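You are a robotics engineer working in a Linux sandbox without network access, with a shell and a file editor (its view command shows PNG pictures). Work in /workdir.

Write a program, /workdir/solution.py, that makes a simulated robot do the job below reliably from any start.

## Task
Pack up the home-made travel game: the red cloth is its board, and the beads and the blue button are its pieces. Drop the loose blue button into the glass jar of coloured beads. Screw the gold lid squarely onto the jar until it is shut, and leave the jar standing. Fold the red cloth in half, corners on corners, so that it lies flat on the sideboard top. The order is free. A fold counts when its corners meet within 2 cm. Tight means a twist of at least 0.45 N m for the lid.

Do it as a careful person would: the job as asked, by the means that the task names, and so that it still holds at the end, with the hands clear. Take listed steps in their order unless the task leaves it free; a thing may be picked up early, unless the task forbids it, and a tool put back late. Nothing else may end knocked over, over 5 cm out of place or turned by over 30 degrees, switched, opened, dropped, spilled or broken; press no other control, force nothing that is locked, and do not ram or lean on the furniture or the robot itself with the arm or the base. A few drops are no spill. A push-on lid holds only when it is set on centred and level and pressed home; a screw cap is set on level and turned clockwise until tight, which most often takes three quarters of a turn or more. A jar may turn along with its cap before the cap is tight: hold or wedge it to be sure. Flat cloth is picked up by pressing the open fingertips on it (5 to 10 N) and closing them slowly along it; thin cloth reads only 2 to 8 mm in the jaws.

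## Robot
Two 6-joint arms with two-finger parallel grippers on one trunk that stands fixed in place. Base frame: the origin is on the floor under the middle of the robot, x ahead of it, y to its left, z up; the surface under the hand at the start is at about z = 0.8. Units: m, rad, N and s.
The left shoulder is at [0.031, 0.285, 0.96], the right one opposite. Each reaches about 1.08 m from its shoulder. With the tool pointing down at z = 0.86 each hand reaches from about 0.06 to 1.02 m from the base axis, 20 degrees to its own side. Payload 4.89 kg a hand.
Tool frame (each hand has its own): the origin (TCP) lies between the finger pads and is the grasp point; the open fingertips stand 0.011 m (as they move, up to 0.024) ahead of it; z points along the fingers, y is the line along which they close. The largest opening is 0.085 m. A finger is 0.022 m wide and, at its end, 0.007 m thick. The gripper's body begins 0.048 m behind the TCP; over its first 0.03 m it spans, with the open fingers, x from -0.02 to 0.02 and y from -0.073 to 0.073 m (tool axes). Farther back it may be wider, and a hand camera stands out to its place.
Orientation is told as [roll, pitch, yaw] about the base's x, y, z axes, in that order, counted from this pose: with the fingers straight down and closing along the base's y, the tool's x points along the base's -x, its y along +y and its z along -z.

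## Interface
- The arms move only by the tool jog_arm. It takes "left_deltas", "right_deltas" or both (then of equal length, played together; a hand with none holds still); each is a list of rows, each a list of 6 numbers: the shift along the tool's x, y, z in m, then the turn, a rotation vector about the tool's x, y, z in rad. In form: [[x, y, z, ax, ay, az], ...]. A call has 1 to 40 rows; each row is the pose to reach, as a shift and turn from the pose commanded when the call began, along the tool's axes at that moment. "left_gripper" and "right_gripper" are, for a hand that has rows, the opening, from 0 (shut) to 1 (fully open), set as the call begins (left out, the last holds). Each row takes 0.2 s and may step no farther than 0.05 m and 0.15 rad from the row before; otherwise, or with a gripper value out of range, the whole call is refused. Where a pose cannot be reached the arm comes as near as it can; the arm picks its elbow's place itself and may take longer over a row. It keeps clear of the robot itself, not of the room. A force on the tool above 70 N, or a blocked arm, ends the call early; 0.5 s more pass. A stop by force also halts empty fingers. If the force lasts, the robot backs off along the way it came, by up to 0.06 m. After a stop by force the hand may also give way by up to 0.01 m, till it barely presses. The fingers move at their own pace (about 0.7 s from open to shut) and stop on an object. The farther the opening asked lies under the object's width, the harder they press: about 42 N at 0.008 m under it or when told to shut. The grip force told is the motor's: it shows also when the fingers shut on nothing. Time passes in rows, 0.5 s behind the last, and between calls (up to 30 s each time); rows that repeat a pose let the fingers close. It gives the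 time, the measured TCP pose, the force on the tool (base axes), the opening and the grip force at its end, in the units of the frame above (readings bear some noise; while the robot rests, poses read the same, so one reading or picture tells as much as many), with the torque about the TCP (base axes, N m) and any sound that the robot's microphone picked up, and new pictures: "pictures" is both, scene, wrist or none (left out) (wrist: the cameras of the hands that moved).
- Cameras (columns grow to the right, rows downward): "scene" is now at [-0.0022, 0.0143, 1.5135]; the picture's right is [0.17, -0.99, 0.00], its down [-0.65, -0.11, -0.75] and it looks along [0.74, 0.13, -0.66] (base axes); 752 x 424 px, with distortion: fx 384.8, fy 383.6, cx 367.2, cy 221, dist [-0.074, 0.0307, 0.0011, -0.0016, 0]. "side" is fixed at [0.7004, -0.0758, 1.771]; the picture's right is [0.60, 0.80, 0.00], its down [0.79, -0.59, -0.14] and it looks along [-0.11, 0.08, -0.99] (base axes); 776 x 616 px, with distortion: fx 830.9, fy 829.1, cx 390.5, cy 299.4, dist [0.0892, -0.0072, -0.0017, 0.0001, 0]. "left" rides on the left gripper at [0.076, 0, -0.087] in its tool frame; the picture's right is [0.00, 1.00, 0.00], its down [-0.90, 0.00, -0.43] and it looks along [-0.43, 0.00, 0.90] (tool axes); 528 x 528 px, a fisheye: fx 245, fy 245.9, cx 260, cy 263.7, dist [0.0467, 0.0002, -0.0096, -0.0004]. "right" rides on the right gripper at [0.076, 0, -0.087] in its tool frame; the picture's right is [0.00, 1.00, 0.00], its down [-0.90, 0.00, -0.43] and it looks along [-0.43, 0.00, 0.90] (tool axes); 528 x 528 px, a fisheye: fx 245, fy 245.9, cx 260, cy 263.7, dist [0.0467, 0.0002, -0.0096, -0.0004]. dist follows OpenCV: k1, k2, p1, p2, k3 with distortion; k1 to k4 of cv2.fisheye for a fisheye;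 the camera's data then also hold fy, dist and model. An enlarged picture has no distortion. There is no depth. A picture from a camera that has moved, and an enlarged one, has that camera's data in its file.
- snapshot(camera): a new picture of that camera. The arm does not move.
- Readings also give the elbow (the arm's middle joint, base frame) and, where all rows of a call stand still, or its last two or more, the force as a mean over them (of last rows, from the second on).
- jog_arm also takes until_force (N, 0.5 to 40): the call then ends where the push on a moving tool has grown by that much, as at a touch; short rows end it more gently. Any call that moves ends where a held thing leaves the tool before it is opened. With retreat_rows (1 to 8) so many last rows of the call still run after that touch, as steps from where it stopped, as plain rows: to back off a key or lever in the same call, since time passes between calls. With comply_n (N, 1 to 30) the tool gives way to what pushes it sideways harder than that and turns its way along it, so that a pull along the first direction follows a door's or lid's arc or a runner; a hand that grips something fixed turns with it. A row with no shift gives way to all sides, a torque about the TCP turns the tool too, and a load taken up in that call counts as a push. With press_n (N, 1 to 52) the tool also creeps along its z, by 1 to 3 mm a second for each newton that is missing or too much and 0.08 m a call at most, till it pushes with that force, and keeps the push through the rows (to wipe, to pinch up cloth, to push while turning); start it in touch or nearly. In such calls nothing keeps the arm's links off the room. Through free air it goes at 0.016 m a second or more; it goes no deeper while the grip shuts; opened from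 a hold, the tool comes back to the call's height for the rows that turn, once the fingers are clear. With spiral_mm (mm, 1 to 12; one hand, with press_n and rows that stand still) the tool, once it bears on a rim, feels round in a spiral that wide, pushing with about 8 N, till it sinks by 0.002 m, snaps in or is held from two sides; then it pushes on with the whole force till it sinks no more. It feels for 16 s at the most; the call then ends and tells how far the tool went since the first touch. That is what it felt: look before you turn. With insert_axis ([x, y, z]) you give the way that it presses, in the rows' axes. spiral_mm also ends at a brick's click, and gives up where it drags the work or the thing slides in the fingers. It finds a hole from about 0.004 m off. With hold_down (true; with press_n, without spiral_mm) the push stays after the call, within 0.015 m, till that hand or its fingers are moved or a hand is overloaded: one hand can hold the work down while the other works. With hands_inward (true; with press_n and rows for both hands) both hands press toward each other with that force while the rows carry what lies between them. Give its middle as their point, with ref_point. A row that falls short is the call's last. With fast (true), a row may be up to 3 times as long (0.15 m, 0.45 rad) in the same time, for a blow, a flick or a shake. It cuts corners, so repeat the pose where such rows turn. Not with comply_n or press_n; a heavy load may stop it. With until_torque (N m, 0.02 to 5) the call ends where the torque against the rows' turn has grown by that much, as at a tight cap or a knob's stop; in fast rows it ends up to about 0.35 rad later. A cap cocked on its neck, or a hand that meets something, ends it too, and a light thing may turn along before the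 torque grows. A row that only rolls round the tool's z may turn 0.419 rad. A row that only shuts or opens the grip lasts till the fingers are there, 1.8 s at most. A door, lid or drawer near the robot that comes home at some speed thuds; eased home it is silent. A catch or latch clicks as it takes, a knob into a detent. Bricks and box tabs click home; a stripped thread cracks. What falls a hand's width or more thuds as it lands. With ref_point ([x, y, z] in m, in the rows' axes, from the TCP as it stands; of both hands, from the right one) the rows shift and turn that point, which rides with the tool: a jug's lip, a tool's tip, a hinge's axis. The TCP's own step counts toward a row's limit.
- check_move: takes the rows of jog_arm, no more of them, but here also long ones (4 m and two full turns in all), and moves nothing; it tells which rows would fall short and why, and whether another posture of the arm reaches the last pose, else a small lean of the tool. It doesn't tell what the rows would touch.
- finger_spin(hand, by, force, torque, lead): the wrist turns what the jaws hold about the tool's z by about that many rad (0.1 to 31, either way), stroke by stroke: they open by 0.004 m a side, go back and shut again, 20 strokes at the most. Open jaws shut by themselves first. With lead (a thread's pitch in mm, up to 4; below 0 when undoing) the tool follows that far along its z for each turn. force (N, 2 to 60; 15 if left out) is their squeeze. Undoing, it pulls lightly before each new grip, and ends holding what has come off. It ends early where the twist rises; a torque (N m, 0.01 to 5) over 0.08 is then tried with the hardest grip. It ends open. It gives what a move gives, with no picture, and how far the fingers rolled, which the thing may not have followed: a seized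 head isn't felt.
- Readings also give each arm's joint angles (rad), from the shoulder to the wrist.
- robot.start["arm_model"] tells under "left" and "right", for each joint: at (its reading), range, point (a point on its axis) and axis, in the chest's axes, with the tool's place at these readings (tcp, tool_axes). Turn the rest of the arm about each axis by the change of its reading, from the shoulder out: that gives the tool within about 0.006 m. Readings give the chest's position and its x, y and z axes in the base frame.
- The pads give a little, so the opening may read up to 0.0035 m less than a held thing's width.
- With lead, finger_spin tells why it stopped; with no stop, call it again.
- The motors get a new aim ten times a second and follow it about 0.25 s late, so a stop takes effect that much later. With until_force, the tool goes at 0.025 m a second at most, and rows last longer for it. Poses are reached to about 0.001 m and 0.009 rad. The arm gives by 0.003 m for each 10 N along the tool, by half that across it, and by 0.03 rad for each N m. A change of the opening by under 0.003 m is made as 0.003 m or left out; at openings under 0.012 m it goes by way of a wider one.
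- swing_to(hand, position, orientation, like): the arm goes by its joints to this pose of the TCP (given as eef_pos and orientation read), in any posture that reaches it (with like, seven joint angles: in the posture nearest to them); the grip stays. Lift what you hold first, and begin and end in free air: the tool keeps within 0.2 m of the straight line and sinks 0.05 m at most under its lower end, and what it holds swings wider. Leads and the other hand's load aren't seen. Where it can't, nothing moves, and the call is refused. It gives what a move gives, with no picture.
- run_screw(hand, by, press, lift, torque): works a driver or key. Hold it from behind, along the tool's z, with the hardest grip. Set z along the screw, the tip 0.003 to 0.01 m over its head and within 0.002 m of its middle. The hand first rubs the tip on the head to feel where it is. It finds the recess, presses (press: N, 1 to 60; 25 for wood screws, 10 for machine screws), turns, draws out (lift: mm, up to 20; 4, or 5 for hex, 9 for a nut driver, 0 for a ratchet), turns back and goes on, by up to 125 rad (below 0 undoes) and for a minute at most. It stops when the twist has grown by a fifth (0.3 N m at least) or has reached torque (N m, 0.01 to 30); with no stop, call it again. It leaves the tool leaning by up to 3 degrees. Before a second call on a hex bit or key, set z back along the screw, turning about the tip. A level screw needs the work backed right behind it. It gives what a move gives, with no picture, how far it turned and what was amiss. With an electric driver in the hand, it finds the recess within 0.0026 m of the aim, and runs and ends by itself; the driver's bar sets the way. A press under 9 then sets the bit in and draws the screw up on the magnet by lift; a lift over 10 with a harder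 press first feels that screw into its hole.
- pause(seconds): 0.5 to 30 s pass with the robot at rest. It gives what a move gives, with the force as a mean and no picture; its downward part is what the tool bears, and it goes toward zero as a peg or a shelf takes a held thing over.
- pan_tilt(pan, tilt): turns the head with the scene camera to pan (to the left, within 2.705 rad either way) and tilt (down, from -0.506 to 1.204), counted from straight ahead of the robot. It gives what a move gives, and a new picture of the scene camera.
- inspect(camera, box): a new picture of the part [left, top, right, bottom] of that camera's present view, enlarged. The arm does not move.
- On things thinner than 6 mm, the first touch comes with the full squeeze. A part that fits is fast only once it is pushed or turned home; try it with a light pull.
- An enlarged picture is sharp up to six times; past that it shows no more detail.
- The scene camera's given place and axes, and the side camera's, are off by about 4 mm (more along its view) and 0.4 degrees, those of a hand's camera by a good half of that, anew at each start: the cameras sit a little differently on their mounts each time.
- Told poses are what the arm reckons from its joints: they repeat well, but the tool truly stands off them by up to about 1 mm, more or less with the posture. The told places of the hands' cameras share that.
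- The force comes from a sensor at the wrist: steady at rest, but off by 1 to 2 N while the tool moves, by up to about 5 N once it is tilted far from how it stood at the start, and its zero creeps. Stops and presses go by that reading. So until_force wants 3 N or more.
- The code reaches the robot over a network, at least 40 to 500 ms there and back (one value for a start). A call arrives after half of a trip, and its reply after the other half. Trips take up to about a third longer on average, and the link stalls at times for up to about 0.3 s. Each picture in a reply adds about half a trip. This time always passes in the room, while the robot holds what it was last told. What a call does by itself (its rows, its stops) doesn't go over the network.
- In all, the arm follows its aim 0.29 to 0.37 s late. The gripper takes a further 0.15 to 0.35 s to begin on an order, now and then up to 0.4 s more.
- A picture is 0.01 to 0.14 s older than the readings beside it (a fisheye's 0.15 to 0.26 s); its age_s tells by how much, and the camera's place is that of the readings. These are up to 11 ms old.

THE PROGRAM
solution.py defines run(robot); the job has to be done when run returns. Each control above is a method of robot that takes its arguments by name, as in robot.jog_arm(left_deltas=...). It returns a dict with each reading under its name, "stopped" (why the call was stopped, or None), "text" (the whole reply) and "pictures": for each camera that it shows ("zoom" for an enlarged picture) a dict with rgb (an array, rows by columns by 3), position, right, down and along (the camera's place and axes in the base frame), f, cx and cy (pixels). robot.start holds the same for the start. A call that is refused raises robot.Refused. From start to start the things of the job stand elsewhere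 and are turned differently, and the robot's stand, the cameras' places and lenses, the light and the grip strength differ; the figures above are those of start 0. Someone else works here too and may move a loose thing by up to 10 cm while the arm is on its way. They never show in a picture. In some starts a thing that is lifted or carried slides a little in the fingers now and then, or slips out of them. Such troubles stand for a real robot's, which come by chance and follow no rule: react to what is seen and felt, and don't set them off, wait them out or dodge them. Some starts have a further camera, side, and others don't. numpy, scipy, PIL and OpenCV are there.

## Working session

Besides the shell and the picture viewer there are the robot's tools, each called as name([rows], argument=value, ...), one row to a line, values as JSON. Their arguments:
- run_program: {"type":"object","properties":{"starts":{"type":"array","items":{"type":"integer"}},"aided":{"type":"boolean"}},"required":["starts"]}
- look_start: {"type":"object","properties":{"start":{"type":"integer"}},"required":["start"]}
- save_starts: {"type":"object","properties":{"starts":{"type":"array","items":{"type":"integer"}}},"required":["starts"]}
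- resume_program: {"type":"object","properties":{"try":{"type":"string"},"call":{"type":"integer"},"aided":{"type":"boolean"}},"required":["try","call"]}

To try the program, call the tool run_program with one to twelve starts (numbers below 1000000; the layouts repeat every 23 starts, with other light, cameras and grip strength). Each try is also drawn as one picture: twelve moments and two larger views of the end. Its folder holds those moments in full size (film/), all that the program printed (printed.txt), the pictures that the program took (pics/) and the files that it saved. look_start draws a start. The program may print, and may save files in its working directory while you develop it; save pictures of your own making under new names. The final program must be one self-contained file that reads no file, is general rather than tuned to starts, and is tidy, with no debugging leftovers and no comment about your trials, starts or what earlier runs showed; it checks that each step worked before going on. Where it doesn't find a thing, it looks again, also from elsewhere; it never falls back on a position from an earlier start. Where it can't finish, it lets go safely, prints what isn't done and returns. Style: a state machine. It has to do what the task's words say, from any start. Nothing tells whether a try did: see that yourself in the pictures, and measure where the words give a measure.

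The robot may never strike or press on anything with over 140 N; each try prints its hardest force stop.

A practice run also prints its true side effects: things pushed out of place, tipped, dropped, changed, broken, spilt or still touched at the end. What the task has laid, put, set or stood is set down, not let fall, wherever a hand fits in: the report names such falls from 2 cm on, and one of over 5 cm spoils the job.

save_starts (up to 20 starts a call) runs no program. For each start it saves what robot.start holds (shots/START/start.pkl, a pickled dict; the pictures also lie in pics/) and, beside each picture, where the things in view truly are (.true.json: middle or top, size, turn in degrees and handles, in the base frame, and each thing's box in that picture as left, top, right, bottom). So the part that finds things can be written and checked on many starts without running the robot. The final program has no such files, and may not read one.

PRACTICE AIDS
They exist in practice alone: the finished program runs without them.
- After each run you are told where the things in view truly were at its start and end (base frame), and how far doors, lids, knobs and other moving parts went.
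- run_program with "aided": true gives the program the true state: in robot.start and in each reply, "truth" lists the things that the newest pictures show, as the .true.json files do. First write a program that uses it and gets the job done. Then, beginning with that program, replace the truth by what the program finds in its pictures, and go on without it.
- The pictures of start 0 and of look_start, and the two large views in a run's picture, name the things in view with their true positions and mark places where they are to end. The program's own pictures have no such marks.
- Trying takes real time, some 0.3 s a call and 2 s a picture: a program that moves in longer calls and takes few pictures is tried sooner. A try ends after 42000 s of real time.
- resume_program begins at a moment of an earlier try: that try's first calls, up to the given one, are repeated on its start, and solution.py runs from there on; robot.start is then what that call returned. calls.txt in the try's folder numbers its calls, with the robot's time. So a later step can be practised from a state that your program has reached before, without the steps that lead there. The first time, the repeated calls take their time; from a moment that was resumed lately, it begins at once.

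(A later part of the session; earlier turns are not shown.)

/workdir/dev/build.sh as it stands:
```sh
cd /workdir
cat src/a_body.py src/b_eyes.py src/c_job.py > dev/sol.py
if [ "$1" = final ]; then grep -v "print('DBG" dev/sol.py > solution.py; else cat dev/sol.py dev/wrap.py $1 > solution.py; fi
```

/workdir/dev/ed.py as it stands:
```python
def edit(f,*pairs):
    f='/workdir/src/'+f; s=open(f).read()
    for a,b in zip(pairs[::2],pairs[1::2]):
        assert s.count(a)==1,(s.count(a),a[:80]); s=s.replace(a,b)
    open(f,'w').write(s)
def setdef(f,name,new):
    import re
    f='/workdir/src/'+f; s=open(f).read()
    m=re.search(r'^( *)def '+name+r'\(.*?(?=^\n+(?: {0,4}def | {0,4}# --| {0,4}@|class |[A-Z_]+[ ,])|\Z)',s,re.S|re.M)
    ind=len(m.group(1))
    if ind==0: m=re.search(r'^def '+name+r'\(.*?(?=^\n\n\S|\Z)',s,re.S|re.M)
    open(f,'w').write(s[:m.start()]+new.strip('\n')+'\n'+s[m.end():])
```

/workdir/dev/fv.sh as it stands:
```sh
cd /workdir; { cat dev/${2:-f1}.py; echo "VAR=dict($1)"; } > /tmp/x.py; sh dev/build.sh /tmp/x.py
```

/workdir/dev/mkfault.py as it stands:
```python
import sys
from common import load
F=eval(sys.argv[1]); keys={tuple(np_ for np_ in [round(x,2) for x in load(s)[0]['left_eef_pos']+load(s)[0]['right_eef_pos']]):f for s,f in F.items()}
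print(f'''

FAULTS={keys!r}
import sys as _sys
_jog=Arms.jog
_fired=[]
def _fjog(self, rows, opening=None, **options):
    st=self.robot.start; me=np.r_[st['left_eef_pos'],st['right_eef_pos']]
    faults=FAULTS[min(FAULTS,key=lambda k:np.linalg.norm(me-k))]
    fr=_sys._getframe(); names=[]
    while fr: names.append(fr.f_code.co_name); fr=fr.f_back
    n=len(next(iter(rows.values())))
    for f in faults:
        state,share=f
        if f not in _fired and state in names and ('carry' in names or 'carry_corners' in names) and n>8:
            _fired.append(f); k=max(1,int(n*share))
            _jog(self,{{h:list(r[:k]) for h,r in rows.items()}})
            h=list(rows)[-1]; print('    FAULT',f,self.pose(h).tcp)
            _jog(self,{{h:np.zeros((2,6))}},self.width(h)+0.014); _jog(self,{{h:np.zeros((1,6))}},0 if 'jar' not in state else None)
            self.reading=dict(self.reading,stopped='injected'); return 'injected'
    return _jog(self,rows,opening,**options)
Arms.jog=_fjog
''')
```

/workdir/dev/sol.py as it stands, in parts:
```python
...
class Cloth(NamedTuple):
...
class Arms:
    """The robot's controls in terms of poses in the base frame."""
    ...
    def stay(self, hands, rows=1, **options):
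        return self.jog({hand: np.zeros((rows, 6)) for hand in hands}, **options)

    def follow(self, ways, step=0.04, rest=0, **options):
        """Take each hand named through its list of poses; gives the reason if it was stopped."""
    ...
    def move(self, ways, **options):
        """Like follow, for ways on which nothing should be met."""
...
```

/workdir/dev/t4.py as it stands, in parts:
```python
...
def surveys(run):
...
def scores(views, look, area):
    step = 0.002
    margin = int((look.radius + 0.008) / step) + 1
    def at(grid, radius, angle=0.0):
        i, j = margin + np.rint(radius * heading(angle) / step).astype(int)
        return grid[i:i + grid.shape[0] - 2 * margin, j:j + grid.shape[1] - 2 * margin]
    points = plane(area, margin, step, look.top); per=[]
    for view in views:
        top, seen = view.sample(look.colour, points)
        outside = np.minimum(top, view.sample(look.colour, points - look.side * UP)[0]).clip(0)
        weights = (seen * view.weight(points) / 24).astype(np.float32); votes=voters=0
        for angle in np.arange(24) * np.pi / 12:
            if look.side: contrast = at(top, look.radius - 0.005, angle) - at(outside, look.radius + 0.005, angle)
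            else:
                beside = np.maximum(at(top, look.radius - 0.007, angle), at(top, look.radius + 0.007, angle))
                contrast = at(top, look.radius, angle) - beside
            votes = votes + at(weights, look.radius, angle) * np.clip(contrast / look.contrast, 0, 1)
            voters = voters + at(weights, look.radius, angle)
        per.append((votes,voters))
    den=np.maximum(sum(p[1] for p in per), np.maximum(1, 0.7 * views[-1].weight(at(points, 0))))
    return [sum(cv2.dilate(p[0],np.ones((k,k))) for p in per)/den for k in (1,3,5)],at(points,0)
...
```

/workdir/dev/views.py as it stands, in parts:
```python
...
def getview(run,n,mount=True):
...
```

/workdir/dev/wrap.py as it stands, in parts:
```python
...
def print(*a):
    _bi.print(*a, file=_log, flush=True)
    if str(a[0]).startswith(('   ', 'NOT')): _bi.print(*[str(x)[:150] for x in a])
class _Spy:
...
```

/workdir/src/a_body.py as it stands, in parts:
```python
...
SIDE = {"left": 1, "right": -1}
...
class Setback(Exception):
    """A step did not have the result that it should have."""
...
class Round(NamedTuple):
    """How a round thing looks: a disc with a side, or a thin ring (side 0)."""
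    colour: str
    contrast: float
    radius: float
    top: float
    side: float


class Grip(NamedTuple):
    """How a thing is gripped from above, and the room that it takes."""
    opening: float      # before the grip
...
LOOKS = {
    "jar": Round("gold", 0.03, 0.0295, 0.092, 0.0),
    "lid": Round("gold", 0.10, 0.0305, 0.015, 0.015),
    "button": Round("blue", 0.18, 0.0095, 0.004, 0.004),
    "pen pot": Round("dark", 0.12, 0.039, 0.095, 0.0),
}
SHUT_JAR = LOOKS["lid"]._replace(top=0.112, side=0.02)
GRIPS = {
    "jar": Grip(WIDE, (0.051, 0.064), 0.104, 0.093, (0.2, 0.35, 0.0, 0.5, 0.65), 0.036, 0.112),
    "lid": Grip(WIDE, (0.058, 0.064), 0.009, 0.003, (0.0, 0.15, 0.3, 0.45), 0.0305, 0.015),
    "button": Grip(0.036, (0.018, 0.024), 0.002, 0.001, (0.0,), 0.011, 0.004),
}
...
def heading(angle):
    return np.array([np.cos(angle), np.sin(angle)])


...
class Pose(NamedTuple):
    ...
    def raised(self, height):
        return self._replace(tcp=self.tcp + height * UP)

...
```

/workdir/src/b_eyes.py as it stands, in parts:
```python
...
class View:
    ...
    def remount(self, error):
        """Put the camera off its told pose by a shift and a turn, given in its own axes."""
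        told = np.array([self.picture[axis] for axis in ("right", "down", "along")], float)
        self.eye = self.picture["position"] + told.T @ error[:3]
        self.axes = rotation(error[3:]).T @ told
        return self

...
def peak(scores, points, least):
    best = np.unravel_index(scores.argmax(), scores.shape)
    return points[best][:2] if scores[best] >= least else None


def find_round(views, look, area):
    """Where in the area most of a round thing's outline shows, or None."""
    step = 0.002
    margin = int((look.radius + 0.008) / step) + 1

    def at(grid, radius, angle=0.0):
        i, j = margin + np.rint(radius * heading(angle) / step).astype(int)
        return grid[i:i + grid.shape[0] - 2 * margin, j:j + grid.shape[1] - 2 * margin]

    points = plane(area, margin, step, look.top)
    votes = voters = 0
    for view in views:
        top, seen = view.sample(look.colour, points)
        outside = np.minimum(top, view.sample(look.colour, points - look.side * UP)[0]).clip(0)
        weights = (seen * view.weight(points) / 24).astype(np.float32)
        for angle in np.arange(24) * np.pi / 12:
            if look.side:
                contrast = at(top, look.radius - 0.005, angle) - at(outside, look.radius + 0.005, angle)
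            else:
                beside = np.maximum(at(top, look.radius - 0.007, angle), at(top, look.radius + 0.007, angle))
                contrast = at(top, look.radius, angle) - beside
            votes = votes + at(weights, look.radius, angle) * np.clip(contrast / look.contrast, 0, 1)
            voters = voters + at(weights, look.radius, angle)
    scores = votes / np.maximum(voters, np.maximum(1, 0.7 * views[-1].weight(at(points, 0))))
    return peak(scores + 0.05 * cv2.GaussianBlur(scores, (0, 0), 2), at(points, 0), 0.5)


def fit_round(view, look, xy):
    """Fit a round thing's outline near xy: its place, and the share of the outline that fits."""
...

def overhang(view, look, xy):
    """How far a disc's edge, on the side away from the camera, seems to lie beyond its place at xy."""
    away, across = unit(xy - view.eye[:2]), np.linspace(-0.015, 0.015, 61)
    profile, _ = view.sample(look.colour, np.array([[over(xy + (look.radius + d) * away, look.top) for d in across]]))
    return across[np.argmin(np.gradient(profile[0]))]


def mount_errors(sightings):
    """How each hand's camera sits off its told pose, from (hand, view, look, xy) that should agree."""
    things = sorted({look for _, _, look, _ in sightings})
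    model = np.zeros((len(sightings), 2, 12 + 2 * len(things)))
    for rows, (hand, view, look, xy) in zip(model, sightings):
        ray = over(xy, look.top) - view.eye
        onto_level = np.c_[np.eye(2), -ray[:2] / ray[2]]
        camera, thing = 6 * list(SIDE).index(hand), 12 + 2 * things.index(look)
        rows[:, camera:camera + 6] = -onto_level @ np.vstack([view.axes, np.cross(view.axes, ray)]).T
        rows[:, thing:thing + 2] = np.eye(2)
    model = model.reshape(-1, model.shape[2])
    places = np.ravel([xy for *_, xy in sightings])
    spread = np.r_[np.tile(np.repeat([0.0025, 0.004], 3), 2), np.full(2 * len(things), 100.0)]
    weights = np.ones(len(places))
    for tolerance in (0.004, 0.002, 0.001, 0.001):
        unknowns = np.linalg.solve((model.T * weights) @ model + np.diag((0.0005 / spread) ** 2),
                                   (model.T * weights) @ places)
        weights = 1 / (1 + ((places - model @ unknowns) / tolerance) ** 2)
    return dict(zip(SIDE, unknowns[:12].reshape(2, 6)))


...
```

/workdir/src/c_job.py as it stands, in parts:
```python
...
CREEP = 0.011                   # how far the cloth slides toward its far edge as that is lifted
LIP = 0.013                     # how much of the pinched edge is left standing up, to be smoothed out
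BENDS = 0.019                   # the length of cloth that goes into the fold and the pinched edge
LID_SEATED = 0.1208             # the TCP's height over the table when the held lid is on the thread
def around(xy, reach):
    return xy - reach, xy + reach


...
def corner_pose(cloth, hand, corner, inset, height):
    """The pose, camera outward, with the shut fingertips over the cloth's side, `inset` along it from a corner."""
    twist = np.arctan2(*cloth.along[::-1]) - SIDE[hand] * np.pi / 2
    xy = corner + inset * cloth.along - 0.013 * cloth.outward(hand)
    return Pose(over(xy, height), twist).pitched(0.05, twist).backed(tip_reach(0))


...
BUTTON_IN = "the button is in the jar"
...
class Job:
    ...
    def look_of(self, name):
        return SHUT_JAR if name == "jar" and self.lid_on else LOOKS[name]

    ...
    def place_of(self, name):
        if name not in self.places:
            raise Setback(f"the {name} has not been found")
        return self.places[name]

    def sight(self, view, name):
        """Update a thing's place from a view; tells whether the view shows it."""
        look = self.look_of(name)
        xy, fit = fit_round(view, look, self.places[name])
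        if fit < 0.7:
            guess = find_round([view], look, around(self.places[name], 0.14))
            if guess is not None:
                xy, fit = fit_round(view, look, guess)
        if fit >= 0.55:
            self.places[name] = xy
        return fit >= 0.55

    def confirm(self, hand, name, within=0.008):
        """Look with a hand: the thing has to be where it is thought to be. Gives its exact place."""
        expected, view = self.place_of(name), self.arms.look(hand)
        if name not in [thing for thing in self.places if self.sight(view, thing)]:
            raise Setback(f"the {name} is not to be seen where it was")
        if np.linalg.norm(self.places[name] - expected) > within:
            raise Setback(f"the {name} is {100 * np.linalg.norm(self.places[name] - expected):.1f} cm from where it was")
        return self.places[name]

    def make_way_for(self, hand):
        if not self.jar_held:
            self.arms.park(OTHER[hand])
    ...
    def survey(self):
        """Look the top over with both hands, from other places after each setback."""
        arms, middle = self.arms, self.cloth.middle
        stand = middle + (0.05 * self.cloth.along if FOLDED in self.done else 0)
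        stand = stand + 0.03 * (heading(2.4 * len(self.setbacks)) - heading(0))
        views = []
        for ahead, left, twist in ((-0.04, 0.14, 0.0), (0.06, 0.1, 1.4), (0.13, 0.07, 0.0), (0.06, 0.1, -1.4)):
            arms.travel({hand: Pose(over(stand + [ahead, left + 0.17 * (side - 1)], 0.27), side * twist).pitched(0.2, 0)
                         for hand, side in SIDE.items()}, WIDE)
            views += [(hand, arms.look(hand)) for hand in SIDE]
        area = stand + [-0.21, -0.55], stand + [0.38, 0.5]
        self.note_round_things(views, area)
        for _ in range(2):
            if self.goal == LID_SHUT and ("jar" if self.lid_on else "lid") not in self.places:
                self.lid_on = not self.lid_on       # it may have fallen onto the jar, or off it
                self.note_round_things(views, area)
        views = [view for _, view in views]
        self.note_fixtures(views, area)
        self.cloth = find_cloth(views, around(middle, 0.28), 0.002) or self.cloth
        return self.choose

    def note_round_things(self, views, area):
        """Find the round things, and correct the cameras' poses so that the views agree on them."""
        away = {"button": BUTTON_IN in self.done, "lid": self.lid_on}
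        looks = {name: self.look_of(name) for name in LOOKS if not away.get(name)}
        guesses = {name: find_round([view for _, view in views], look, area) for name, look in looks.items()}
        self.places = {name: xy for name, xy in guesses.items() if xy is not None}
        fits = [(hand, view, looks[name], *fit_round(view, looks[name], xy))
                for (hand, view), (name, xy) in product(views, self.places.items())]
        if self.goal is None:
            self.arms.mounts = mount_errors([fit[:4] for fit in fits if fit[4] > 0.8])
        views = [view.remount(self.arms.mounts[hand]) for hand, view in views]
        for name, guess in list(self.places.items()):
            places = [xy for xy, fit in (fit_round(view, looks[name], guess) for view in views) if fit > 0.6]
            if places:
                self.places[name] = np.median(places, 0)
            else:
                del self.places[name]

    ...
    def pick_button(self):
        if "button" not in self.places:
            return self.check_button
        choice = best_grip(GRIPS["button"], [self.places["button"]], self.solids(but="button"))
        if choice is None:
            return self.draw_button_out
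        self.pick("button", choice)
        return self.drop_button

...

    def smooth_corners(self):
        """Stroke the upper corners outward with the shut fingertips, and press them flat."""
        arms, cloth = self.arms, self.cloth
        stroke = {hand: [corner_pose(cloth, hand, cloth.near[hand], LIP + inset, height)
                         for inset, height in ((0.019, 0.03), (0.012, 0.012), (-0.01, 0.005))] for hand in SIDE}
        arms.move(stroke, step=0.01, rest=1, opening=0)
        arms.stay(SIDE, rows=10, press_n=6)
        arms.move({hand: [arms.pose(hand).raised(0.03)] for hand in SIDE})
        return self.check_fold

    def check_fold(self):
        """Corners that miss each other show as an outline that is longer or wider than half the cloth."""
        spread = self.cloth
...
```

View /tmp/m.png

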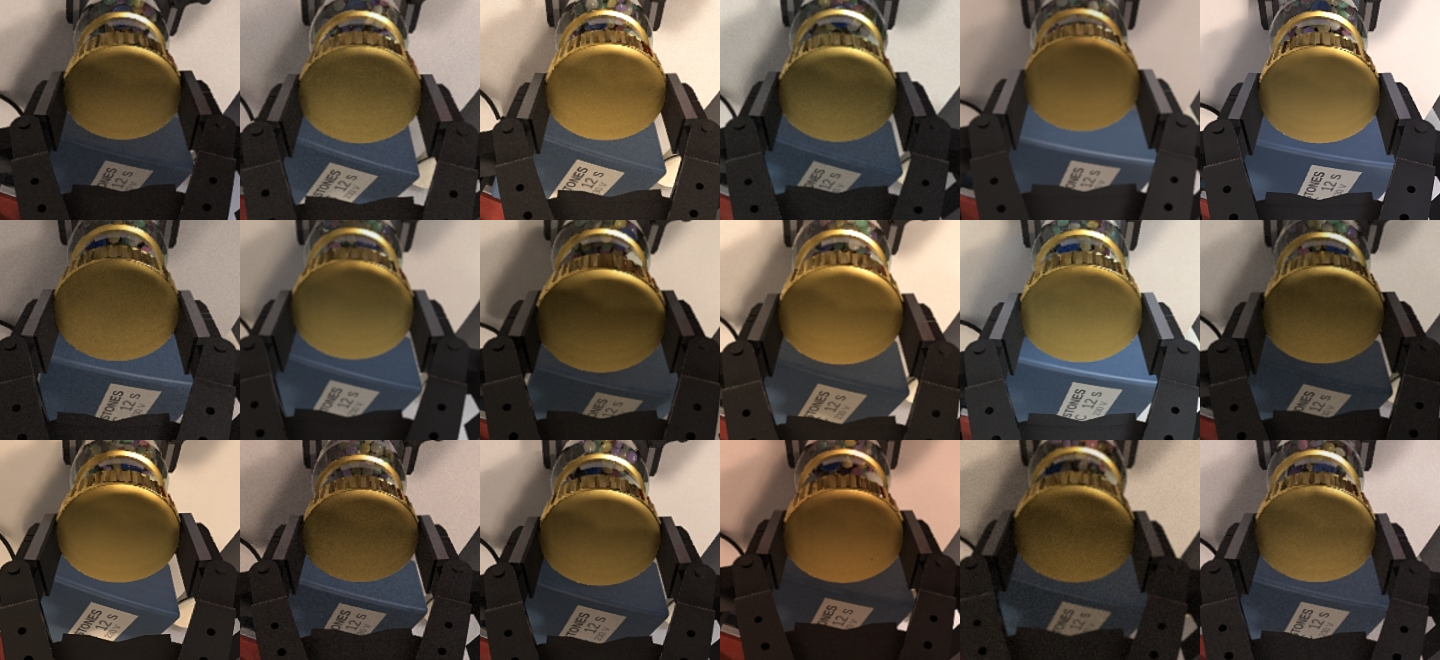

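```bash
cd /workdir/dev; python3 - <<'E'
from ed import *
edit('b_eyes.py','''def find_round(views, look, area):
    """Where in the area most of a round thing's outline shows, or None."""''','''def guess_round(views, look, area, least):
    """The few places in the area where most of a round thing's outline shows, if it is enough."""''',
'''        for angle in np.arange(24) * np.pi / 12:
            if look.side:''','''        vote = 0
        for angle in np.arange(24) * np.pi / 12:
            if look.side:''',
'''            votes = votes + at(weights, look.radius, angle) * np.clip(contrast / look.contrast, 0, 1)
            voters = voters + at(weights, look.radius, angle)
''','''            vote = vote + at(weights, look.radius, angle) * np.clip(contrast / look.contrast, 0, 1)
            voters = voters + at(weights, look.radius, angle)
        votes = votes + cv2.dilate(vote, np.ones((3, 3)))       # views differ by a few mm
''',
'''    return peak(scores + 0.05 * cv2.GaussianBlur(scores, (0, 0), 2), at(points, 0), 0.5)
''','''    scores += 0.05 * cv2.GaussianBlur(scores, (0, 0), 2)
    peaks = (scores >= least) & (scores == cv2.dilate(scores, np.ones((15, 15))))
    return at(points, 0)[peaks][np.argsort(-scores[peaks])[:4], :2]
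''',
'''def overhang(''','''def find_round(views, look, area):
    """The place in the area at which a round thing fits in the most views, two at least; or None."""
    agreeing = [[xy for xy, fit in (fit_round(view, look, guess) for view in views)
                 if fit > 0.6 and np.linalg.norm(xy - guess) < 0.01]
                for guess in guess_round(views, look, area, 0.3)]
    places = max(agreeing, key=len, default=[])
    return np.median(places, 0) if len(places) >= 2 else None


def overhang(''')
edit('b_eyes.py','''def mount_errors(sightings):
    """How each hand's camera sits off its told pose, from (hand, view, look, xy) that should agree."""
    things = sorted({look for _, _, look, _ in sightings})
    model = np.zeros((len(sightings), 2, 12 + 2 * len(things)))
    for rows, (hand, view, look, xy) in zip(model, sightings):
''','''def mount_errors(views, things):
    """How each hand's camera sits off its told pose, if all (hand, view) are to agree on some {look: xy}."""
    fits = [(hand, view, look, *fit_round(view, look, things[look])) for (hand, view), look in product(views, things)]
    sightings = [fit[:4] for fit in fits if fit[4] > 0.8]
    model = np.zeros((len(sightings), 2, 12 + 2 * len(things)))
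    for rows, (hand, view, look, xy) in zip(model, sightings):
''','12 + 2 * things.index(look)','12 + 2 * list(things).index(look)')
setdef('c_job.py','note_round_things','''
    def note_round_things(self, views, area):
        away = {"button": BUTTON_IN in self.done, "lid": self.lid_on}
        found = {name: find_round(views, self.look_of(name), area) for name in LOOKS if not away.get(name)}
        self.places = {name: xy for name, xy in found.items() if xy is not None}
''')
edit('c_job.py','''        views = []
        for ahead''','''        by_hand = []
        for ahead''','''            views += [(hand, arms.look(hand)) for hand in SIDE]
''','''            by_hand += [(hand, arms.look(hand)) for hand in SIDE]
        views = [view for _, view in by_hand]
''','''        self.note_round_things(views, area)
        for _ in range(2):
''','''        self.note_round_things(views, area)
        if self.goal is None:
            arms.mounts = mount_errors(by_hand, {LOOKS[name]: xy for name, xy in self.places.items()})
            self.note_round_things([view.remount(arms.mounts[hand]) for hand, view in by_hand], area)
        for _ in range(2):
''','''        views = [view for _, view in views]
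''','')
setdef('c_job.py','sight','''
    def sight(self, view, name):
        """Update a thing's place from a view; tells whether the view shows it."""
        look, expected = self.look_of(name), self.places[name]
        xy, fit = fit_round(view, look, expected)
        if np.linalg.norm(xy - expected) < 0.003:
            fit += 0.2                              # glare or shade may hide a part of the outline
        if fit < 0.7:
            others = [fit_round(view, look, guess) for guess in guess_round([view], look, around(expected, 0.14), 0.5)]
            xy, fit = max([(xy, fit), *others], key=lambda pair: pair[1])
        if fit >= 0.55:
            self.places[name] = xy
        return fit >= 0.55
''')
setdef('c_job.py','confirm','''
    def confirm(self, hand, name, within=0.008):
        """Look with a hand: the thing has to be where it is thought to be. Gives its exact place."""
        expected, view = self.place_of(name), self.arms.look(hand)
        if name not in [thing for thing in self.places if self.sight(view, thing)]:
            raise Setback(f"the {name} is not to be seen where it was")
        off = np.linalg.norm(self.places[name] - expected)
        if off > within:
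            raise Setback(f"the {name} is {100 * off:.1f} cm from where it was")
        return self.places[name]
''')
E
sh build.sh
cat > t5.py <<'E'
from t4 import *
def one(run):
    res=[]; c=None
    for i,ns in enumerate(surveys(run)):
        V=[getview(run,n) for n in ns]; T={}
        for v in V: T.update(v.truth or {})
        if c is None: c=np.mean(T['red patch'][0],0)[:2]
        area=(c+[-0.21,-0.55],c+[0.38,0.5])
        true={'jar':T['bead jar'][0],'lid':T['lid'][0],'button':T.get('button',[[0,0,1]])[0],'pen pot':[*(c+[.24,-.16]),0]}
        if i==0:
            P={LOOKS[n]:find_round(V,LOOKS[n],area) for n in true}; M=mount_errors([(v.hand,v) for v in V],{k:p for k,p in P.items() if p is not None}); [v.remount(M[v.hand]) for v in V]
        on=true['lid'][2]>0.89
        for name,look,there in (('jar',LOOKS['jar'],not on),('jar',SHUT_JAR,on),('lid',LOOKS['lid'],not on),('button',LOOKS['button'],true['button'][2]<0.81),('pen pot',LOOKS['pen pot'],True)):
            p=find_round(V,look,area); e=None if p is None else np.linalg.norm(p-true[name][:2])
            if there and (e is None or e>0.002) or not there and e is not None: res.append(f'{run} #{ns[0]} {name} {look.top} there={there} {p if p is None else p-c} {e and round(e,4)}')
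    return res,i+1
if __name__=='__main__':
    from multiprocessing import Pool
    runs=[r.split('/')[-1] for r in sorted(glob.glob('/workdir/runs/'+sys.argv[1]+'_*'))]
    R=Pool(2).map(one,runs); print(sum(r[1] for r in R),'surveys'); print(*sum((r[0] for r in R),[]),sep='\n')
E
time OMP_NUM_THREADS=1 python3 t5.py "02[247]"
```

```text
multiprocessing.pool.RemoteTraceback: 
"""
Traceback (most recent call last):
  File "/workdir/dev/t5.py", line 9, in one
    true={'jar':T['bead jar'][0],'lid':T['lid'][0],'button':T.get('button',[[0,0,1]])[0],'pen pot':[*(c+[.24,-.16]),0]}
                ~^^^^^^^^^^^^
KeyError: 'bead jar'
"""

The above exception was the direct cause of the following exception:

Traceback (most recent call last):
  File "/workdir/dev/t5.py", line 20, in <module>
    R=Pool(2).map(one,runs); print(sum(r[1] for r in R),'surveys'); print(*sum((r[0] for r in R),[]),sep='\n')
KeyError: 'bead jar'

real	0m47.963s
user	1m17.715s
sys	0m8.887s
```

```bash
cd /workdir/dev; sed -i "s/        if c is None: c=/        if 'bead jar' not in T or 'lid' not in T: res.append(f'{run} {ns[0]} no truth'); continue\n        if c is None: c=/" t5.py; time OMP_NUM_THREADS=1 python3 t5.py "02[247]"
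```

```text
106 surveys
022_start3 #44 jar 0.112 there=False [-0.027  0.169] 0.003
022_start6 #68 jar 0.112 there=False [-0.029  0.167] 0.0054
022_start6 #68 button 0.004 there=False [-0.041  0.192] 0.005
024_start0 #64 jar 0.112 there=False [-0.026  0.165] 0.0068
024_start0 #132 jar 0.112 there=False [-0.025  0.167] 0.0048
024_start0 252 no truth
024_start1 #39 jar 0.112 there=False [-0.027  0.165] 0.0058
024_start1 #97 lid 0.015 there=True [0.199 0.297] 0.0043
024_start11 #39 button 0.004 there=False [-0.05   0.194] 0.0138
024_start11 #51 button 0.004 there=False [-0.053  0.192] 0.013
024_start11 #99 jar 0.112 there=False [-0.027  0.168] 0.0056
024_start11 #134 jar 0.112 there=True [-0.03   0.175] 0.002
024_start11 #146 jar 0.112 there=True [-0.03   0.175] 0.0022
024_start11 #170 jar 0.112 there=True [-0.031  0.174] 0.0021
024_start11 #194 jar 0.112 there=True [-0.03   0.175] 0.0023
024_start11 #251 jar 0.112 there=True [-0.03   0.175] 0.0024
024_start11 #263 jar 0.112 there=True [-0.03   0.175] 0.0021
024_start11 #275 jar 0.112 there=True [-0.031  0.175] 0.0021
024_start11 #275 pen pot 0.095 there=True None None
024_start11 #287 jar 0.112 there=True [-0.031  0.174] 0.0023
024_start2 #39 jar 0.112 there=False [-0.029  0.165] 0.0064
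024_start2 90 no truth
024_start2 #144 jar 0.112 there=False [-0.027  0.169] 0.0041
024_start2 186 no truth
024_start2 #270 jar 0.112 there=False [-0.031  0.169] 0.003
024_start2 #362 jar 0.112 there=False [-0.029  0.169] 0.003
024_start2 #384 button 0.004 there=False [-0.029  0.175] 0.0094
024_start4 #40 jar 0.112 there=False [-0.027  0.17 ] 0.0026
024_start4 #92 jar 0.112 there=False [-0.026  0.167] 0.0067
024_start4 #92 lid 0.015 there=True [0.186 0.304] 0.0042
024_start4 #92 button 0.004 there=False [-0.05   0.191] 0.0111
024_start4 #146 jar 0.112 there=False [-0.026  0.166] 0.0074
024_start4 #146 button 0.004 there=False [-0.051  0.193] 0.0133
024_start4 #188 jar 0.112 there=False [-0.029  0.168] 0.0048
024_start4 #188 button 0.004 there=False [-0.047  0.188] 0.0075
024_start4 230 no truth
024_start4 272 no truth
024_start4 #314 button 0.004 there=False [-0.049  0.19 ] 0.0087
024_start7 #84 jar 0.112 there=False [-0.025  0.169] 0.0054
024_start7 #98 jar 0.112 there=False [-0.027  0.168] 0.0041
024_start7 #126 jar 0.112 there=False [-0.026  0.17 ] 0.0039
024_start7 #140 jar 0.092 there=True [-0.028  0.174] 0.0021
024_start7 #140 jar 0.112 there=False [-0.026  0.167] 0.0063
024_start7 #140 lid 0.015 there=True [0.202 0.151] 0.002
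024_start7 189 no truth
024_start7 #285 jar 0.112 there=False [-0.023  0.169] 0.006
024_start7 369 no truth
024_start7 #411 jar 0.112 there=False [-0.022  0.169] 0.0061
027_start101 #2 jar 0.112 there=False [0.133 0.052] 0.0073
027_start101 #2 pen pot 0.095 there=True [ 0.238 -0.16 ] 0.0022
027_start101 #14 pen pot 0.095 there=True [ 0.238 -0.16 ] 0.0023
027_start102 #46 jar 0.112 there=False [0.091 0.052] 0.0074
027_start102 #125 jar 0.112 there=False [-0.011  0.156] 0.0069
027_start102 #125 button 0.004 there=False [-0.037  0.156] 0.0065
027_start102 #153 jar 0.112 there=False [-0.016  0.159] 0.0034
027_start103 #2 jar 0.092 there=True [ 0.11  -0.201] 0.0022
027_start103 #2 button 0.004 there=True [-0.147 -0.185] 0.0025
027_start104 #33 jar 0.112 there=False [-0.027  0.17 ] 0.0022
027_start105 #37 jar 0.112 there=False [-0.026  0.171] 0.0021
027_start107 #68 jar 0.112 there=False [-0.024  0.168] 0.0055
027_start107 #80 jar 0.112 there=False [-0.027  0.166] 0.0055
027_start107 #104 jar 0.112 there=False [-0.026  0.164] 0.007
027_start109 #75 jar 0.112 there=False [-0.03   0.172] 0.0021
027_start110 #2 pen pot 0.095 there=True [ 0.238 -0.16 ] 0.0021
027_start111 #2 jar 0.112 there=False [ 0.156 -0.008] 0.0113
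real	1m19.387s
user	2m20.554s
sys	0m9.733s
```

```bash
cd /workdir/dev; python3 - <<'E'
from ed import *
edit('a_body.py','''    side: float


class Grip''','''    side: float
    share: float        # so much of its outline has to show, at least


class Grip''','0.092, 0.0)','0.092, 0.0, 0.45)','0.015, 0.015)','0.015, 0.015, 0.62)','0.004, 0.004)','0.004, 0.004, 0.35)','0.095, 0.0)','0.095, 0.0, 0.45)')
edit('b_eyes.py','def guess_round(views, look, area, least):','def guess_round(views, look, area):',' shows, if it is enough.',' shows.','scores >= least) &','scores >= look.share) &','guess_round(views, look, area, 0.3)','guess_round(views, look, area)')
edit('c_job.py','around(expected, 0.14), 0.5)','around(expected, 0.14))',
'''        if "button" not in self.places:
            return self.check_button''','''        if "button" not in self.places or np.linalg.norm(self.places["button"] - self.place_of("jar")) < 0.04:
            self.places.pop("button", None)
            return self.check_button''')
E
sh build.sh; time OMP_NUM_THREADS=1 python3 t5.py "02[247]" | grep -v "no truth\|True .* 0.002\|button.*False"; grep -A3 "^#276 snap" ../runs/024_start11/log.txt | cut -c1-200
```

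```text
106 surveys
024_start1 #97 lid 0.015 there=True [0.199 0.297] 0.0043
024_start11 #275 pen pot 0.095 there=True None None
024_start4 #92 lid 0.015 there=True [0.186 0.304] 0.0042
027_start101 #2 jar 0.112 there=False [0.133 0.052] 0.0073
027_start102 #46 jar 0.112 there=False [0.091 0.052] 0.0074
#276 snapshot {'camera': 'right'}
  TRUE ('button', [0.624, 0.162, 0.835], 10) ('bead jar', [0.641, 0.153, 0.854], 0) ('red patch', [[0.549, -0.103, 0.8], [0.553, -0.104, 0.812], [0.556, 0.063, 0.808], [0.562, 0.067, 0.8]], 0.817) ('l
#277 492.1 l n14 {'left_gripper': 1.0, 'right_gripper': 1.0} p[0.6561, 0.0742, 1.0698] o[-0.194, -0.039, 1.398] F[-1.1, -0.5, 0.4] T-0.02 w0.0848 g0.0 
#277 492.1 r n14 {'left_gripper': 1.0, 'right_gripper': 1.0} p[0.657, -0.2656, 1.0692] o[0.19, -0.035, -1.403] F[-1.0, -1.1, -0.2] T0.05 w0.0851 g0.0 
real	1m21.042s
user	2m22.142s
sys	0m10.654s
```

```bash
cd /workdir/dev; python3 - <<'E'
from ed import *
edit('a_body.py','top=0.112, side=0.02)','top=0.112, side=0.02, share=0.72)')
edit('c_job.py','''        self.places = {name: xy for name, xy in found.items() if xy is not None}
''','''        self.places = {name: xy for name, xy in self.places.items() if name not in GRIPS}
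        self.places.update({name: xy for name, xy in found.items() if xy is not None})
''','''            arms.mounts = mount_errors(by_hand, {LOOKS[name]: xy for name, xy in self.places.items()})
''','''            errors = mount_errors(by_hand, {LOOKS[name]: xy for name, xy in self.places.items()})
            arms.mounts = {hand: arms.mounts[hand] + errors[hand] for hand in SIDE}
''','''0.002) or self.cloth
''','''0.002) or self.cloth
        unseen = {*LOOKS, "box", "press", "wall"} - {*self.places, *self.fixtures}
        if unseen and self.goal is None and len(self.setbacks) < 2:
            raise Setback(f"not seen yet: {', '.join(sorted(unseen))}")
''')
E
sh build.sh; grep -B3 -A14 "smooth_corners" ../runs/027_start110/log.txt | cut -c1-200; grep "DBG near\|DBG cloth" ../runs/027_start1{09,10}/log.txt;  grep -B1 "smooth_corners" ../runs/027_start109/log.txt | cut -c1-20
```

```text
#105 236.8 r n4 {'left_gripper': 0.294, 'right_gripper': 0.294} p[0.4958, -0.0816, 0.8324] o[-0.901, -0.044, 1.522] F[1.8, -0.7, 0.9] T0.08 w0.0248 g0.1 
#106 238.8 l n5  p[0.4788, 0.0667, 0.862] o[0.899, -0.047, -1.662] F[-0.2, 1.0, 0.6] T-0.13 w0.0256 g0.1 
#106 238.8 r n5  p[0.4643, -0.081, 0.8619] o[-0.901, -0.045, 1.513] F[2.5, -1.3, 0.2] T0.16 w0.0248 g0.1 
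239 s: smooth_corners
#107 242.3 l n13 {'left_gripper': 0.0, 'right_gripper': 0.0} p[0.5187, 0.0624, 0.8284] o[-0.003, -0.045, -1.642] F[0.2, -0.1, 0.5] T0.0 w0.0 g30.7 
#107 242.3 r n13 {'left_gripper': 0.0, 'right_gripper': 0.0} p[0.5038, -0.0829, 0.8285] o[-0.002, -0.047, 1.499] F[-0.2, 0.3, -0.2] T-0.01 w0.0 g30.3 
#108 245.4 l n10 {'press_n': 6} p[0.5189, 0.0618, 0.8254] o[-0.002, -0.045, -1.642] F[-0.3, 0.9, 5.3] T0.02 w0.0 g30.4 
#108 245.4 r n10 {'press_n': 6} p[0.5038, -0.0824, 0.8243] o[-0.002, -0.045, 1.499] F[-0.8, -0.1, 5.8] T-0.03 w0.0 g30.2 
#109 246.6 l n1  p[0.518, 0.0622, 0.8535] o[-0.002, -0.047, -1.643] F[0.4, 0.4, 0.6] T0.0 w0.0 g30.2 
#109 246.6 r n1  p[0.5035, -0.0826, 0.8519] o[-0.002, -0.047, 1.499] F[0.2, 0.0, -0.5] T-0.01 w0.0 g30.2 
247 s: check_fold
#110 248.3 l n4  p[0.5852, 0.0573, 0.922] o[0.004, -0.053, -1.642] F[-0.3, -0.1, 0.3] T0.01 w0.0 g30.4 
#110 248.3 r n4  p[0.571, -0.0878, 0.9217] o[0.0, -0.054, 1.499] F[0.0, -0.3, 0.0] T0.0 w0.0 g30.9 
#111 snapshot {'camera': 'left'}
  TRUE ('button', [0.612, 0.161, 0.838], 141) ('bead jar', [0.592, 0.153, 0.854], 0) ('red patch', [[0.5, -0.094, 0.8], [0.493, -0.09, 0.814], [0.512, 0.074, 0.807], [0.513, 0.075, 0.8]], 0.815) ('lid
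#112 snapshot {'camera': 'right'}
  TRUE ('button', [0.612, 0.161, 0.838], 141) ('bead jar', [0.592, 0.153, 0.854], 0) ('red patch', [[0.5, -0.094, 0.8], [0.493, -0.09, 0.814], [0.512, 0.074, 0.807], [0.513, 0.075, 0.8]], 0.815) ('lid
DBG folded Cloth(near={'left': array([0.5095, 0.073 ]), 'right': array([ 0.4885, -0.086 ])}, far={'left': array([0.6215, 0.066 ]), 'right': array([ 0.6065, -0.102 ])}) [np.float64(0.11221853679316988)
../runs/027_start109/log.txt:DBG cloth Cloth(near={'left': array([0.503, 0.073]), 'right': array([ 0.49 , -0.095])}, far={'left': array([0.749, 0.055]), 'right': array([ 0.737, -0.113])})
../runs/027_start109/log.txt:DBG near {'left': array([0.5188, 0.071 ]), 'right': array([ 0.5068, -0.096 ])}
../runs/027_start110/log.txt:DBG cloth Cloth(near={'left': array([0.5025, 0.073 ]), 'right': array([ 0.4895, -0.095 ])}, far={'left': array([0.7495, 0.055 ]), 'right': array([ 0.7355, -0.113 ])})
../runs/027_start110/log.txt:DBG near {'left': array([0.5163, 0.074 ]), 'right': array([ 0.5003, -0.094 ])}
#188 406.4 r n5  p[0
406 s: smooth_corner
```

```bash
cd /workdir/dev; cat > f4.py <<'E'

def run(robot):
    V = VAR
    arms = Arms(_Spy(robot))
    near = dict(left=np.array([0.5163, 0.074]), right=np.array([0.5003, -0.094])) if robot.start['t'] < 300 else dict(left=np.array([0.5188, 0.071]), right=np.array([0.5068, -0.096]))
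    cloth = Cloth(near, {h: near[h] + 0.115 * heading(-0.07) for h in SIDE})
    ims = []
    def look(tag):
        o = robot.inspect(camera='right', box=[260-60, 260-50, 260+70, 260+80])
        ims.append(cv2.resize(o['pictures']['zoom']['rgb'][..., ::-1], (380, 380)))
        t = o['truth']; t = t.get('things', []) if isinstance(t, dict) else t
        for x in t:
            if x['name'] == 'red patch':
                C = np.array(x['own_corners'])
                _bi.print(tag, np.round(1000 * (C[1] - C[0])), np.round(1000 * (C[2] - C[3])), C[0][0], C[3][0], x['top_z'], x['lies_open'])
    def pose(hand, inset, height):
        return corner_pose(cloth, hand, near[hand], inset, height)
    arms.follow({h: [pose(h, 0.01, 0.03)] for h in SIDE}, opening=0, rest=1)
    look('before')
    for way in V['ways']:
        arms.follow({h: [pose(h, *x) for x in way] for h in SIDE}, step=0.01, rest=1, opening=0)
        arms.stay(SIDE, rows=10, press_n=6); look('pressed')
        arms.follow({h: [arms.pose(h).raised(0.03), pose(h, 0.01, 0.03)] for h in SIDE}, rest=5); look('after')
    cv2.imwrite('m.png', np.hstack(ims[:5]))
E
sh fv.sh "ways=[[(0.032,0.03),(0.025,0.012),(0.003,0.005)],[(0.02,0.03),(0.015,0.012),(-0.008,0.005)]]" f4
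```

```text
(no output)
```

resume_program(try="027_start110", call=106, aided=true)

```text
start 110: the program ran to its end; ended at 260 s after 12 calls; force stops 0; side effects: none; picture: runs/028_start110/film.png
truly, at the start (base frame, m): button middle [0.74, -0.27, 0.802], turned 52.0 degrees; bead jar middle [0.729, 0.161, 0.854], turned -77.0 degrees; red patch middle [0.62, -0.02, 0.8], its own corners [[0.489, -0.096, 0.8], [0.739, -0.114, 0.8], [0.751, 0.056, 0.8], [0.501, 0.073, 0.8]], 100% lying open; sideboard top top [0.67, 0.15, 0.8], turned -90.0 degrees; press platen middle [0.637, 0.57, 1.048], turned to 55.0 degrees (shut 0.0, open 55.0); press dial middle [0.461, 0.29, 0.85], turned to 0.0 degrees (shut 0.0, open 270.0); press power key middle [0.468, 0.355, 0.832], slid to -0.0 (shut 0.0, open 0.002); heat press middle [0.623, 0.485, 0.867], turned -90.0 degrees; heat press cord middle [0.808, 0.303, 0.813]; heat press plug middle [0.938, 0.28, 0.9], turned -90.0 degrees; lid middle [0.82, 0.13, 0.807], turned -90.0 degrees
truly, at the end (base frame, m): button middle [0.612, 0.161, 0.837], turned 96.0 degrees; bead jar middle [0.592, 0.153, 0.854], turned -85.0 degrees; red patch middle [0.557, -0.014, 0.802], its own corners [[0.5, -0.094, 0.8], [0.485, -0.089, 0.805], [0.506, 0.074, 0.806], [0.515, 0.075, 0.8]], 50% lying open; sideboard top top [0.67, 0.15, 0.8], turned -90.0 degrees; lid middle [0.592, 0.153, 0.904], turned 127.0 degrees; press dial middle [0.461, 0.29, 0.85], turned to 0.0 degrees (shut 0.0, open 270.0); top sideboard drawer middle [0.596, 0.15, 0.627], slid to 0.0 (shut 0.0, open 0.408); press power key middle [0.468, 0.355, 0.832], slid to -0.0 (shut 0.0, open 0.002); heart pattern middle [0.535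, -0.38, 0.8], its own corners [[0.425, -0.235, 0.8], [0.435, -0.532, 0.8], [0.645, -0.525, 0.8], [0.635, -0.228, 0.8]], 100% lying open; pen pot middle [0.86, -0.18, 0.849], turned -90.0 degrees; heat press cord middle [0.808, 0.303, 0.813]; heat press middle [0.623, 0.485, 0.867], turned -90.0 degrees; small stones drawer middle [0.851, -0.359, 0.822], slid to 0.0 (shut 0.0, open 0.09); small buttons drawer middle [0.851, -0.359, 0.885], slid to 0.0 (shut 0.0, open 0.09)
truly, parts that move: press platen turns from 0 (shut) to 55 (open) degrees: 55 at the start, 55 to 55 on the way, 55 at the end; press dial turns from 0 (shut) to 270 (open) degrees: 0 at the start, 0 to 0 on the way, 0 at the end; press power key slides from 0 (shut) to 2 (open) mm: -0 at the start, -0 to -0 on the way, -0 at the end; small buttons drawer slides from 0 (shut) to 90 (open) mm: 0 at the start, 0 to 0 on the way, 0 at the end; small stones drawer slides from 0 (shut) to 90 (open) mm: 0 at the start, 0 to 0 on the way, 0 at the end; small thread drawer slides from 0 (shut) to 90 (open) mm: 0 at the start, 0 to 0 on the way, 0 at the end; small spares drawer slides from 0 (shut) to 90 (open) mm: 0 at the start, 0 to 0 on the way, 0 at the end; top sideboard drawer slides from 0 (shut) to 408 (open) mm: 0 at the start, 0 to 0 on the way, 0 at the end
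before [ 5.  1. 20.] [ 7. -3. 19.] 0.5 0.516 0.821 0.46
pressed [-5.  3.  7.] [-2. -1.  2.] 0.5 0.515 0.814 0.48
after [-4.  2. 12.] [-1. -1.  8.] 0.5 0.515 0.815 0.48
pressed [-15.   4.   0.] [-8. -1.  0.] 0.5 0.515 0.812 0.51
after [-15.   5.   5.] [-9. -1.  6.] 0.5 0.515 0.814 0.5
```

View /workdir/runs/028_start110/m.png

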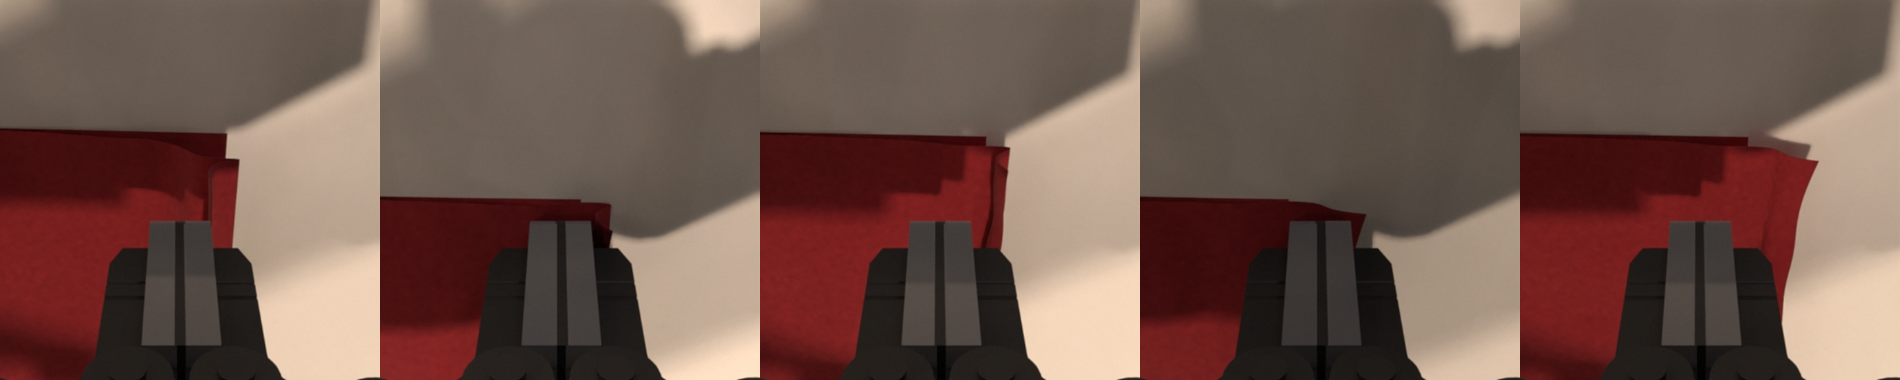

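resume_program(try="027_start109", call=188, aided=true)

```text
start 109: the program ran to its end; ended at 423 s after 12 calls; force stops 0; side effects: none; picture: runs/029_start109/film.png
truly, at the start (base frame, m): button middle [0.868, -0.268, 0.802], turned 147.0 degrees; bead jar middle [0.805, -0.052, 0.854], turned -174.0 degrees; red patch middle [0.62, -0.02, 0.8], its own corners [[0.489, -0.096, 0.8], [0.739, -0.114, 0.8], [0.751, 0.056, 0.8], [0.501, 0.073, 0.8]], 100% lying open; sideboard top top [0.67, 0.15, 0.8], turned -90.0 degrees; press dial middle [0.461, 0.29, 0.85], turned to 0.0 degrees (shut 0.0, open 270.0); heart pattern middle [0.535, -0.38, 0.8], its own corners [[0.425, -0.235, 0.8], [0.435, -0.532, 0.8], [0.645, -0.525, 0.8], [0.635, -0.228, 0.8]], 100% lying open; press power key middle [0.468, 0.355, 0.832], slid to -0.0 (shut 0.0, open 0.002)
truly, at the end (base frame, m): button middle [0.6, 0.155, 0.836], turned 76.0 degrees; bead jar middle [0.588, 0.154, 0.854], turned -175.0 degrees; red patch middle [0.549, -0.011, 0.802], its own corners [[0.502, -0.098, 0.8], [0.49, -0.094, 0.804], [0.5, 0.071, 0.812], [0.498, 0.072, 0.8]], 47% lying open; sideboard top top [0.67, 0.15, 0.8], turned -90.0 degrees; lid middle [0.588, 0.154, 0.904], turned 132.0 degrees; press dial middle [0.461, 0.29, 0.85], turned to 0.0 degrees (shut 0.0, open 270.0); top sideboard drawer middle [0.596, 0.15, 0.627], slid to 0.0 (shut 0.0, open 0.408); heart pattern middle [0.535, -0.38, 0.8], its own corners [[0.425, -0.235, 0.8], [0.435, -0.532, 0.8], [0.645, -0.525, 0.8], [0.635, -0.228, 0.8]], 100% lying open; press power key middle [0.468, 0.355, 0.832], slid to -0.0 (shut 0.0, open 0.002); pen pot middle [0.86, -0.18, 0.849],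 turned -90.0 degrees; heat press cord middle [0.808, 0.303, 0.813]; heat press middle [0.623, 0.485, 0.867], turned -90.0 degrees; small stones drawer middle [0.851, -0.359, 0.822], slid to 0.0 (shut 0.0, open 0.09); small buttons drawer middle [0.851, -0.359, 0.885], slid to 0.0 (shut 0.0, open 0.09)
truly, parts that move: press dial turns from 0 (shut) to 270 (open) degrees: 0 at the start, 0 to 0 on the way, 0 at the end; press power key slides from 0 (shut) to 2 (open) mm: -0 at the start, -0 to -0 on the way, -0 at the end; small buttons drawer slides from 0 (shut) to 90 (open) mm: 0 at the start, 0 to 0 on the way, 0 at the end; small stones drawer slides from 0 (shut) to 90 (open) mm: 0 at the start, 0 to 0 on the way, 0 at the end; small thread drawer slides from 0 (shut) to 90 (open) mm: 0 at the start, 0 to 0 on the way, 0 at the end; small spares drawer slides from 0 (shut) to 90 (open) mm: 0 at the start, 0 to 0 on the way, 0 at the end; top sideboard drawer slides from 0 (shut) to 408 (open) mm: 0 at the start, 0 to 0 on the way, 0 at the end; press platen turns from 0 (shut) to 55 (open) degrees: 55 at the start, 55 to 55 on the way, 55 at the end
before [ 9.  3. 24.] [10. -3. 21.] 0.507 0.518 0.824 0.46
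pressed [1. 3. 8.] [ 3. -1.  7.] 0.502 0.504 0.814 0.47
after [-1.  3. 10.] [ 2. -1. 12.] 0.502 0.504 0.814 0.47
pressed [-13.   4.   0.] [ 2. -1.  6.] 0.503 0.498 0.813 0.48
after [-12.   4.   4.] [ 2. -1. 12.] 0.502 0.498 0.815 0.47
```

View /workdir/runs/029_start109/m.png

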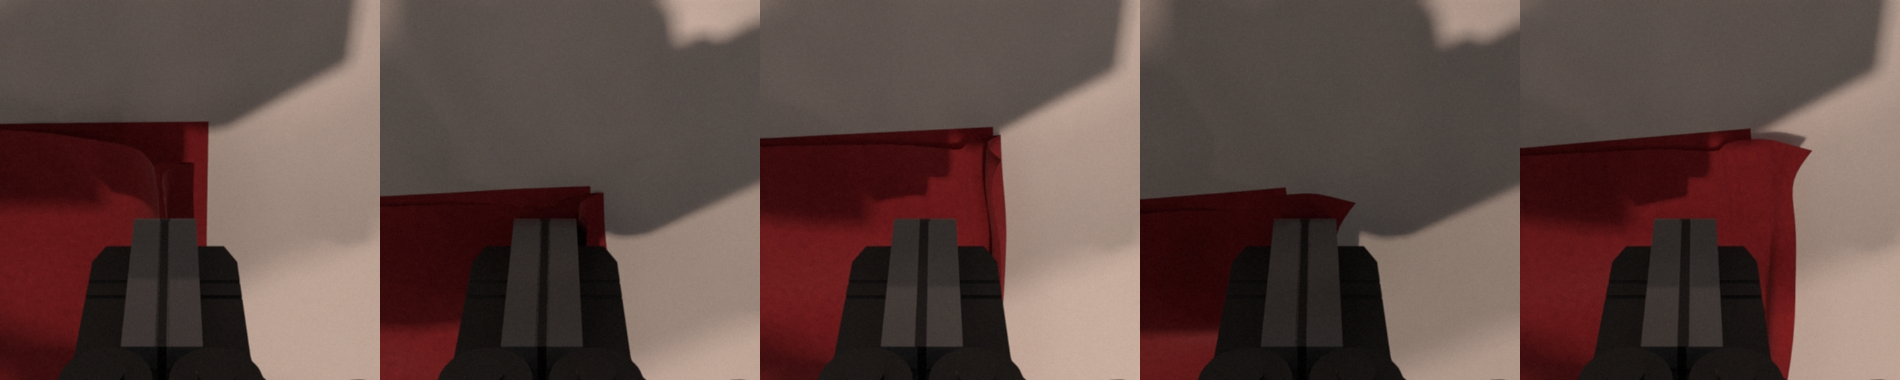

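```bash
cd /workdir/dev; python3 - <<'E'
from ed import *
edit('c_job.py','LIP = 0.013 ','LIP = 0.018 ','BENDS = 0.019 ','BENDS = 0.014 ')
setdef('c_job.py','smooth_corners','''
    def smooth_corners(self):
        """Stroke the upper corners outward with the shut fingertips, and press them flat."""
        arms, cloth = self.arms, self.cloth
        for end in (LIP - 0.009, LIP - 0.021):
            arms.move({hand: [corner_pose(cloth, hand, cloth.near[hand], end + inset, height)
                              for inset, height in ((0.029, 0.03), (0.022, 0.012), (0, 0.005))]
                       for hand in SIDE}, step=0.01, rest=1, opening=0)
            arms.stay(SIDE, rows=10, press_n=6)
            arms.move({hand: [arms.pose(hand).raised(0.03)] for hand in SIDE})
        return self.check_fold
''')
E
sh build.sh; python3 t2.py | grep -c "FAIL\|NO"; python3 mkfault.py "{0:[('bring_jar',0.5),('drop_button',0.85),('seat_lid',0.3),('fold_cloth',0.3),('return_jar',0.5)], 2:[('seat_lid',0.85)], 4:[('seat_lid',0.9)], 7:[('drop_button',0.8),('seat_lid',0.65)], 11:[('drop_button',0.95),('seat_lid',0.97)]}" > /tmp/x.py; sh build.sh /tmp/x.py
```

```text
0
```

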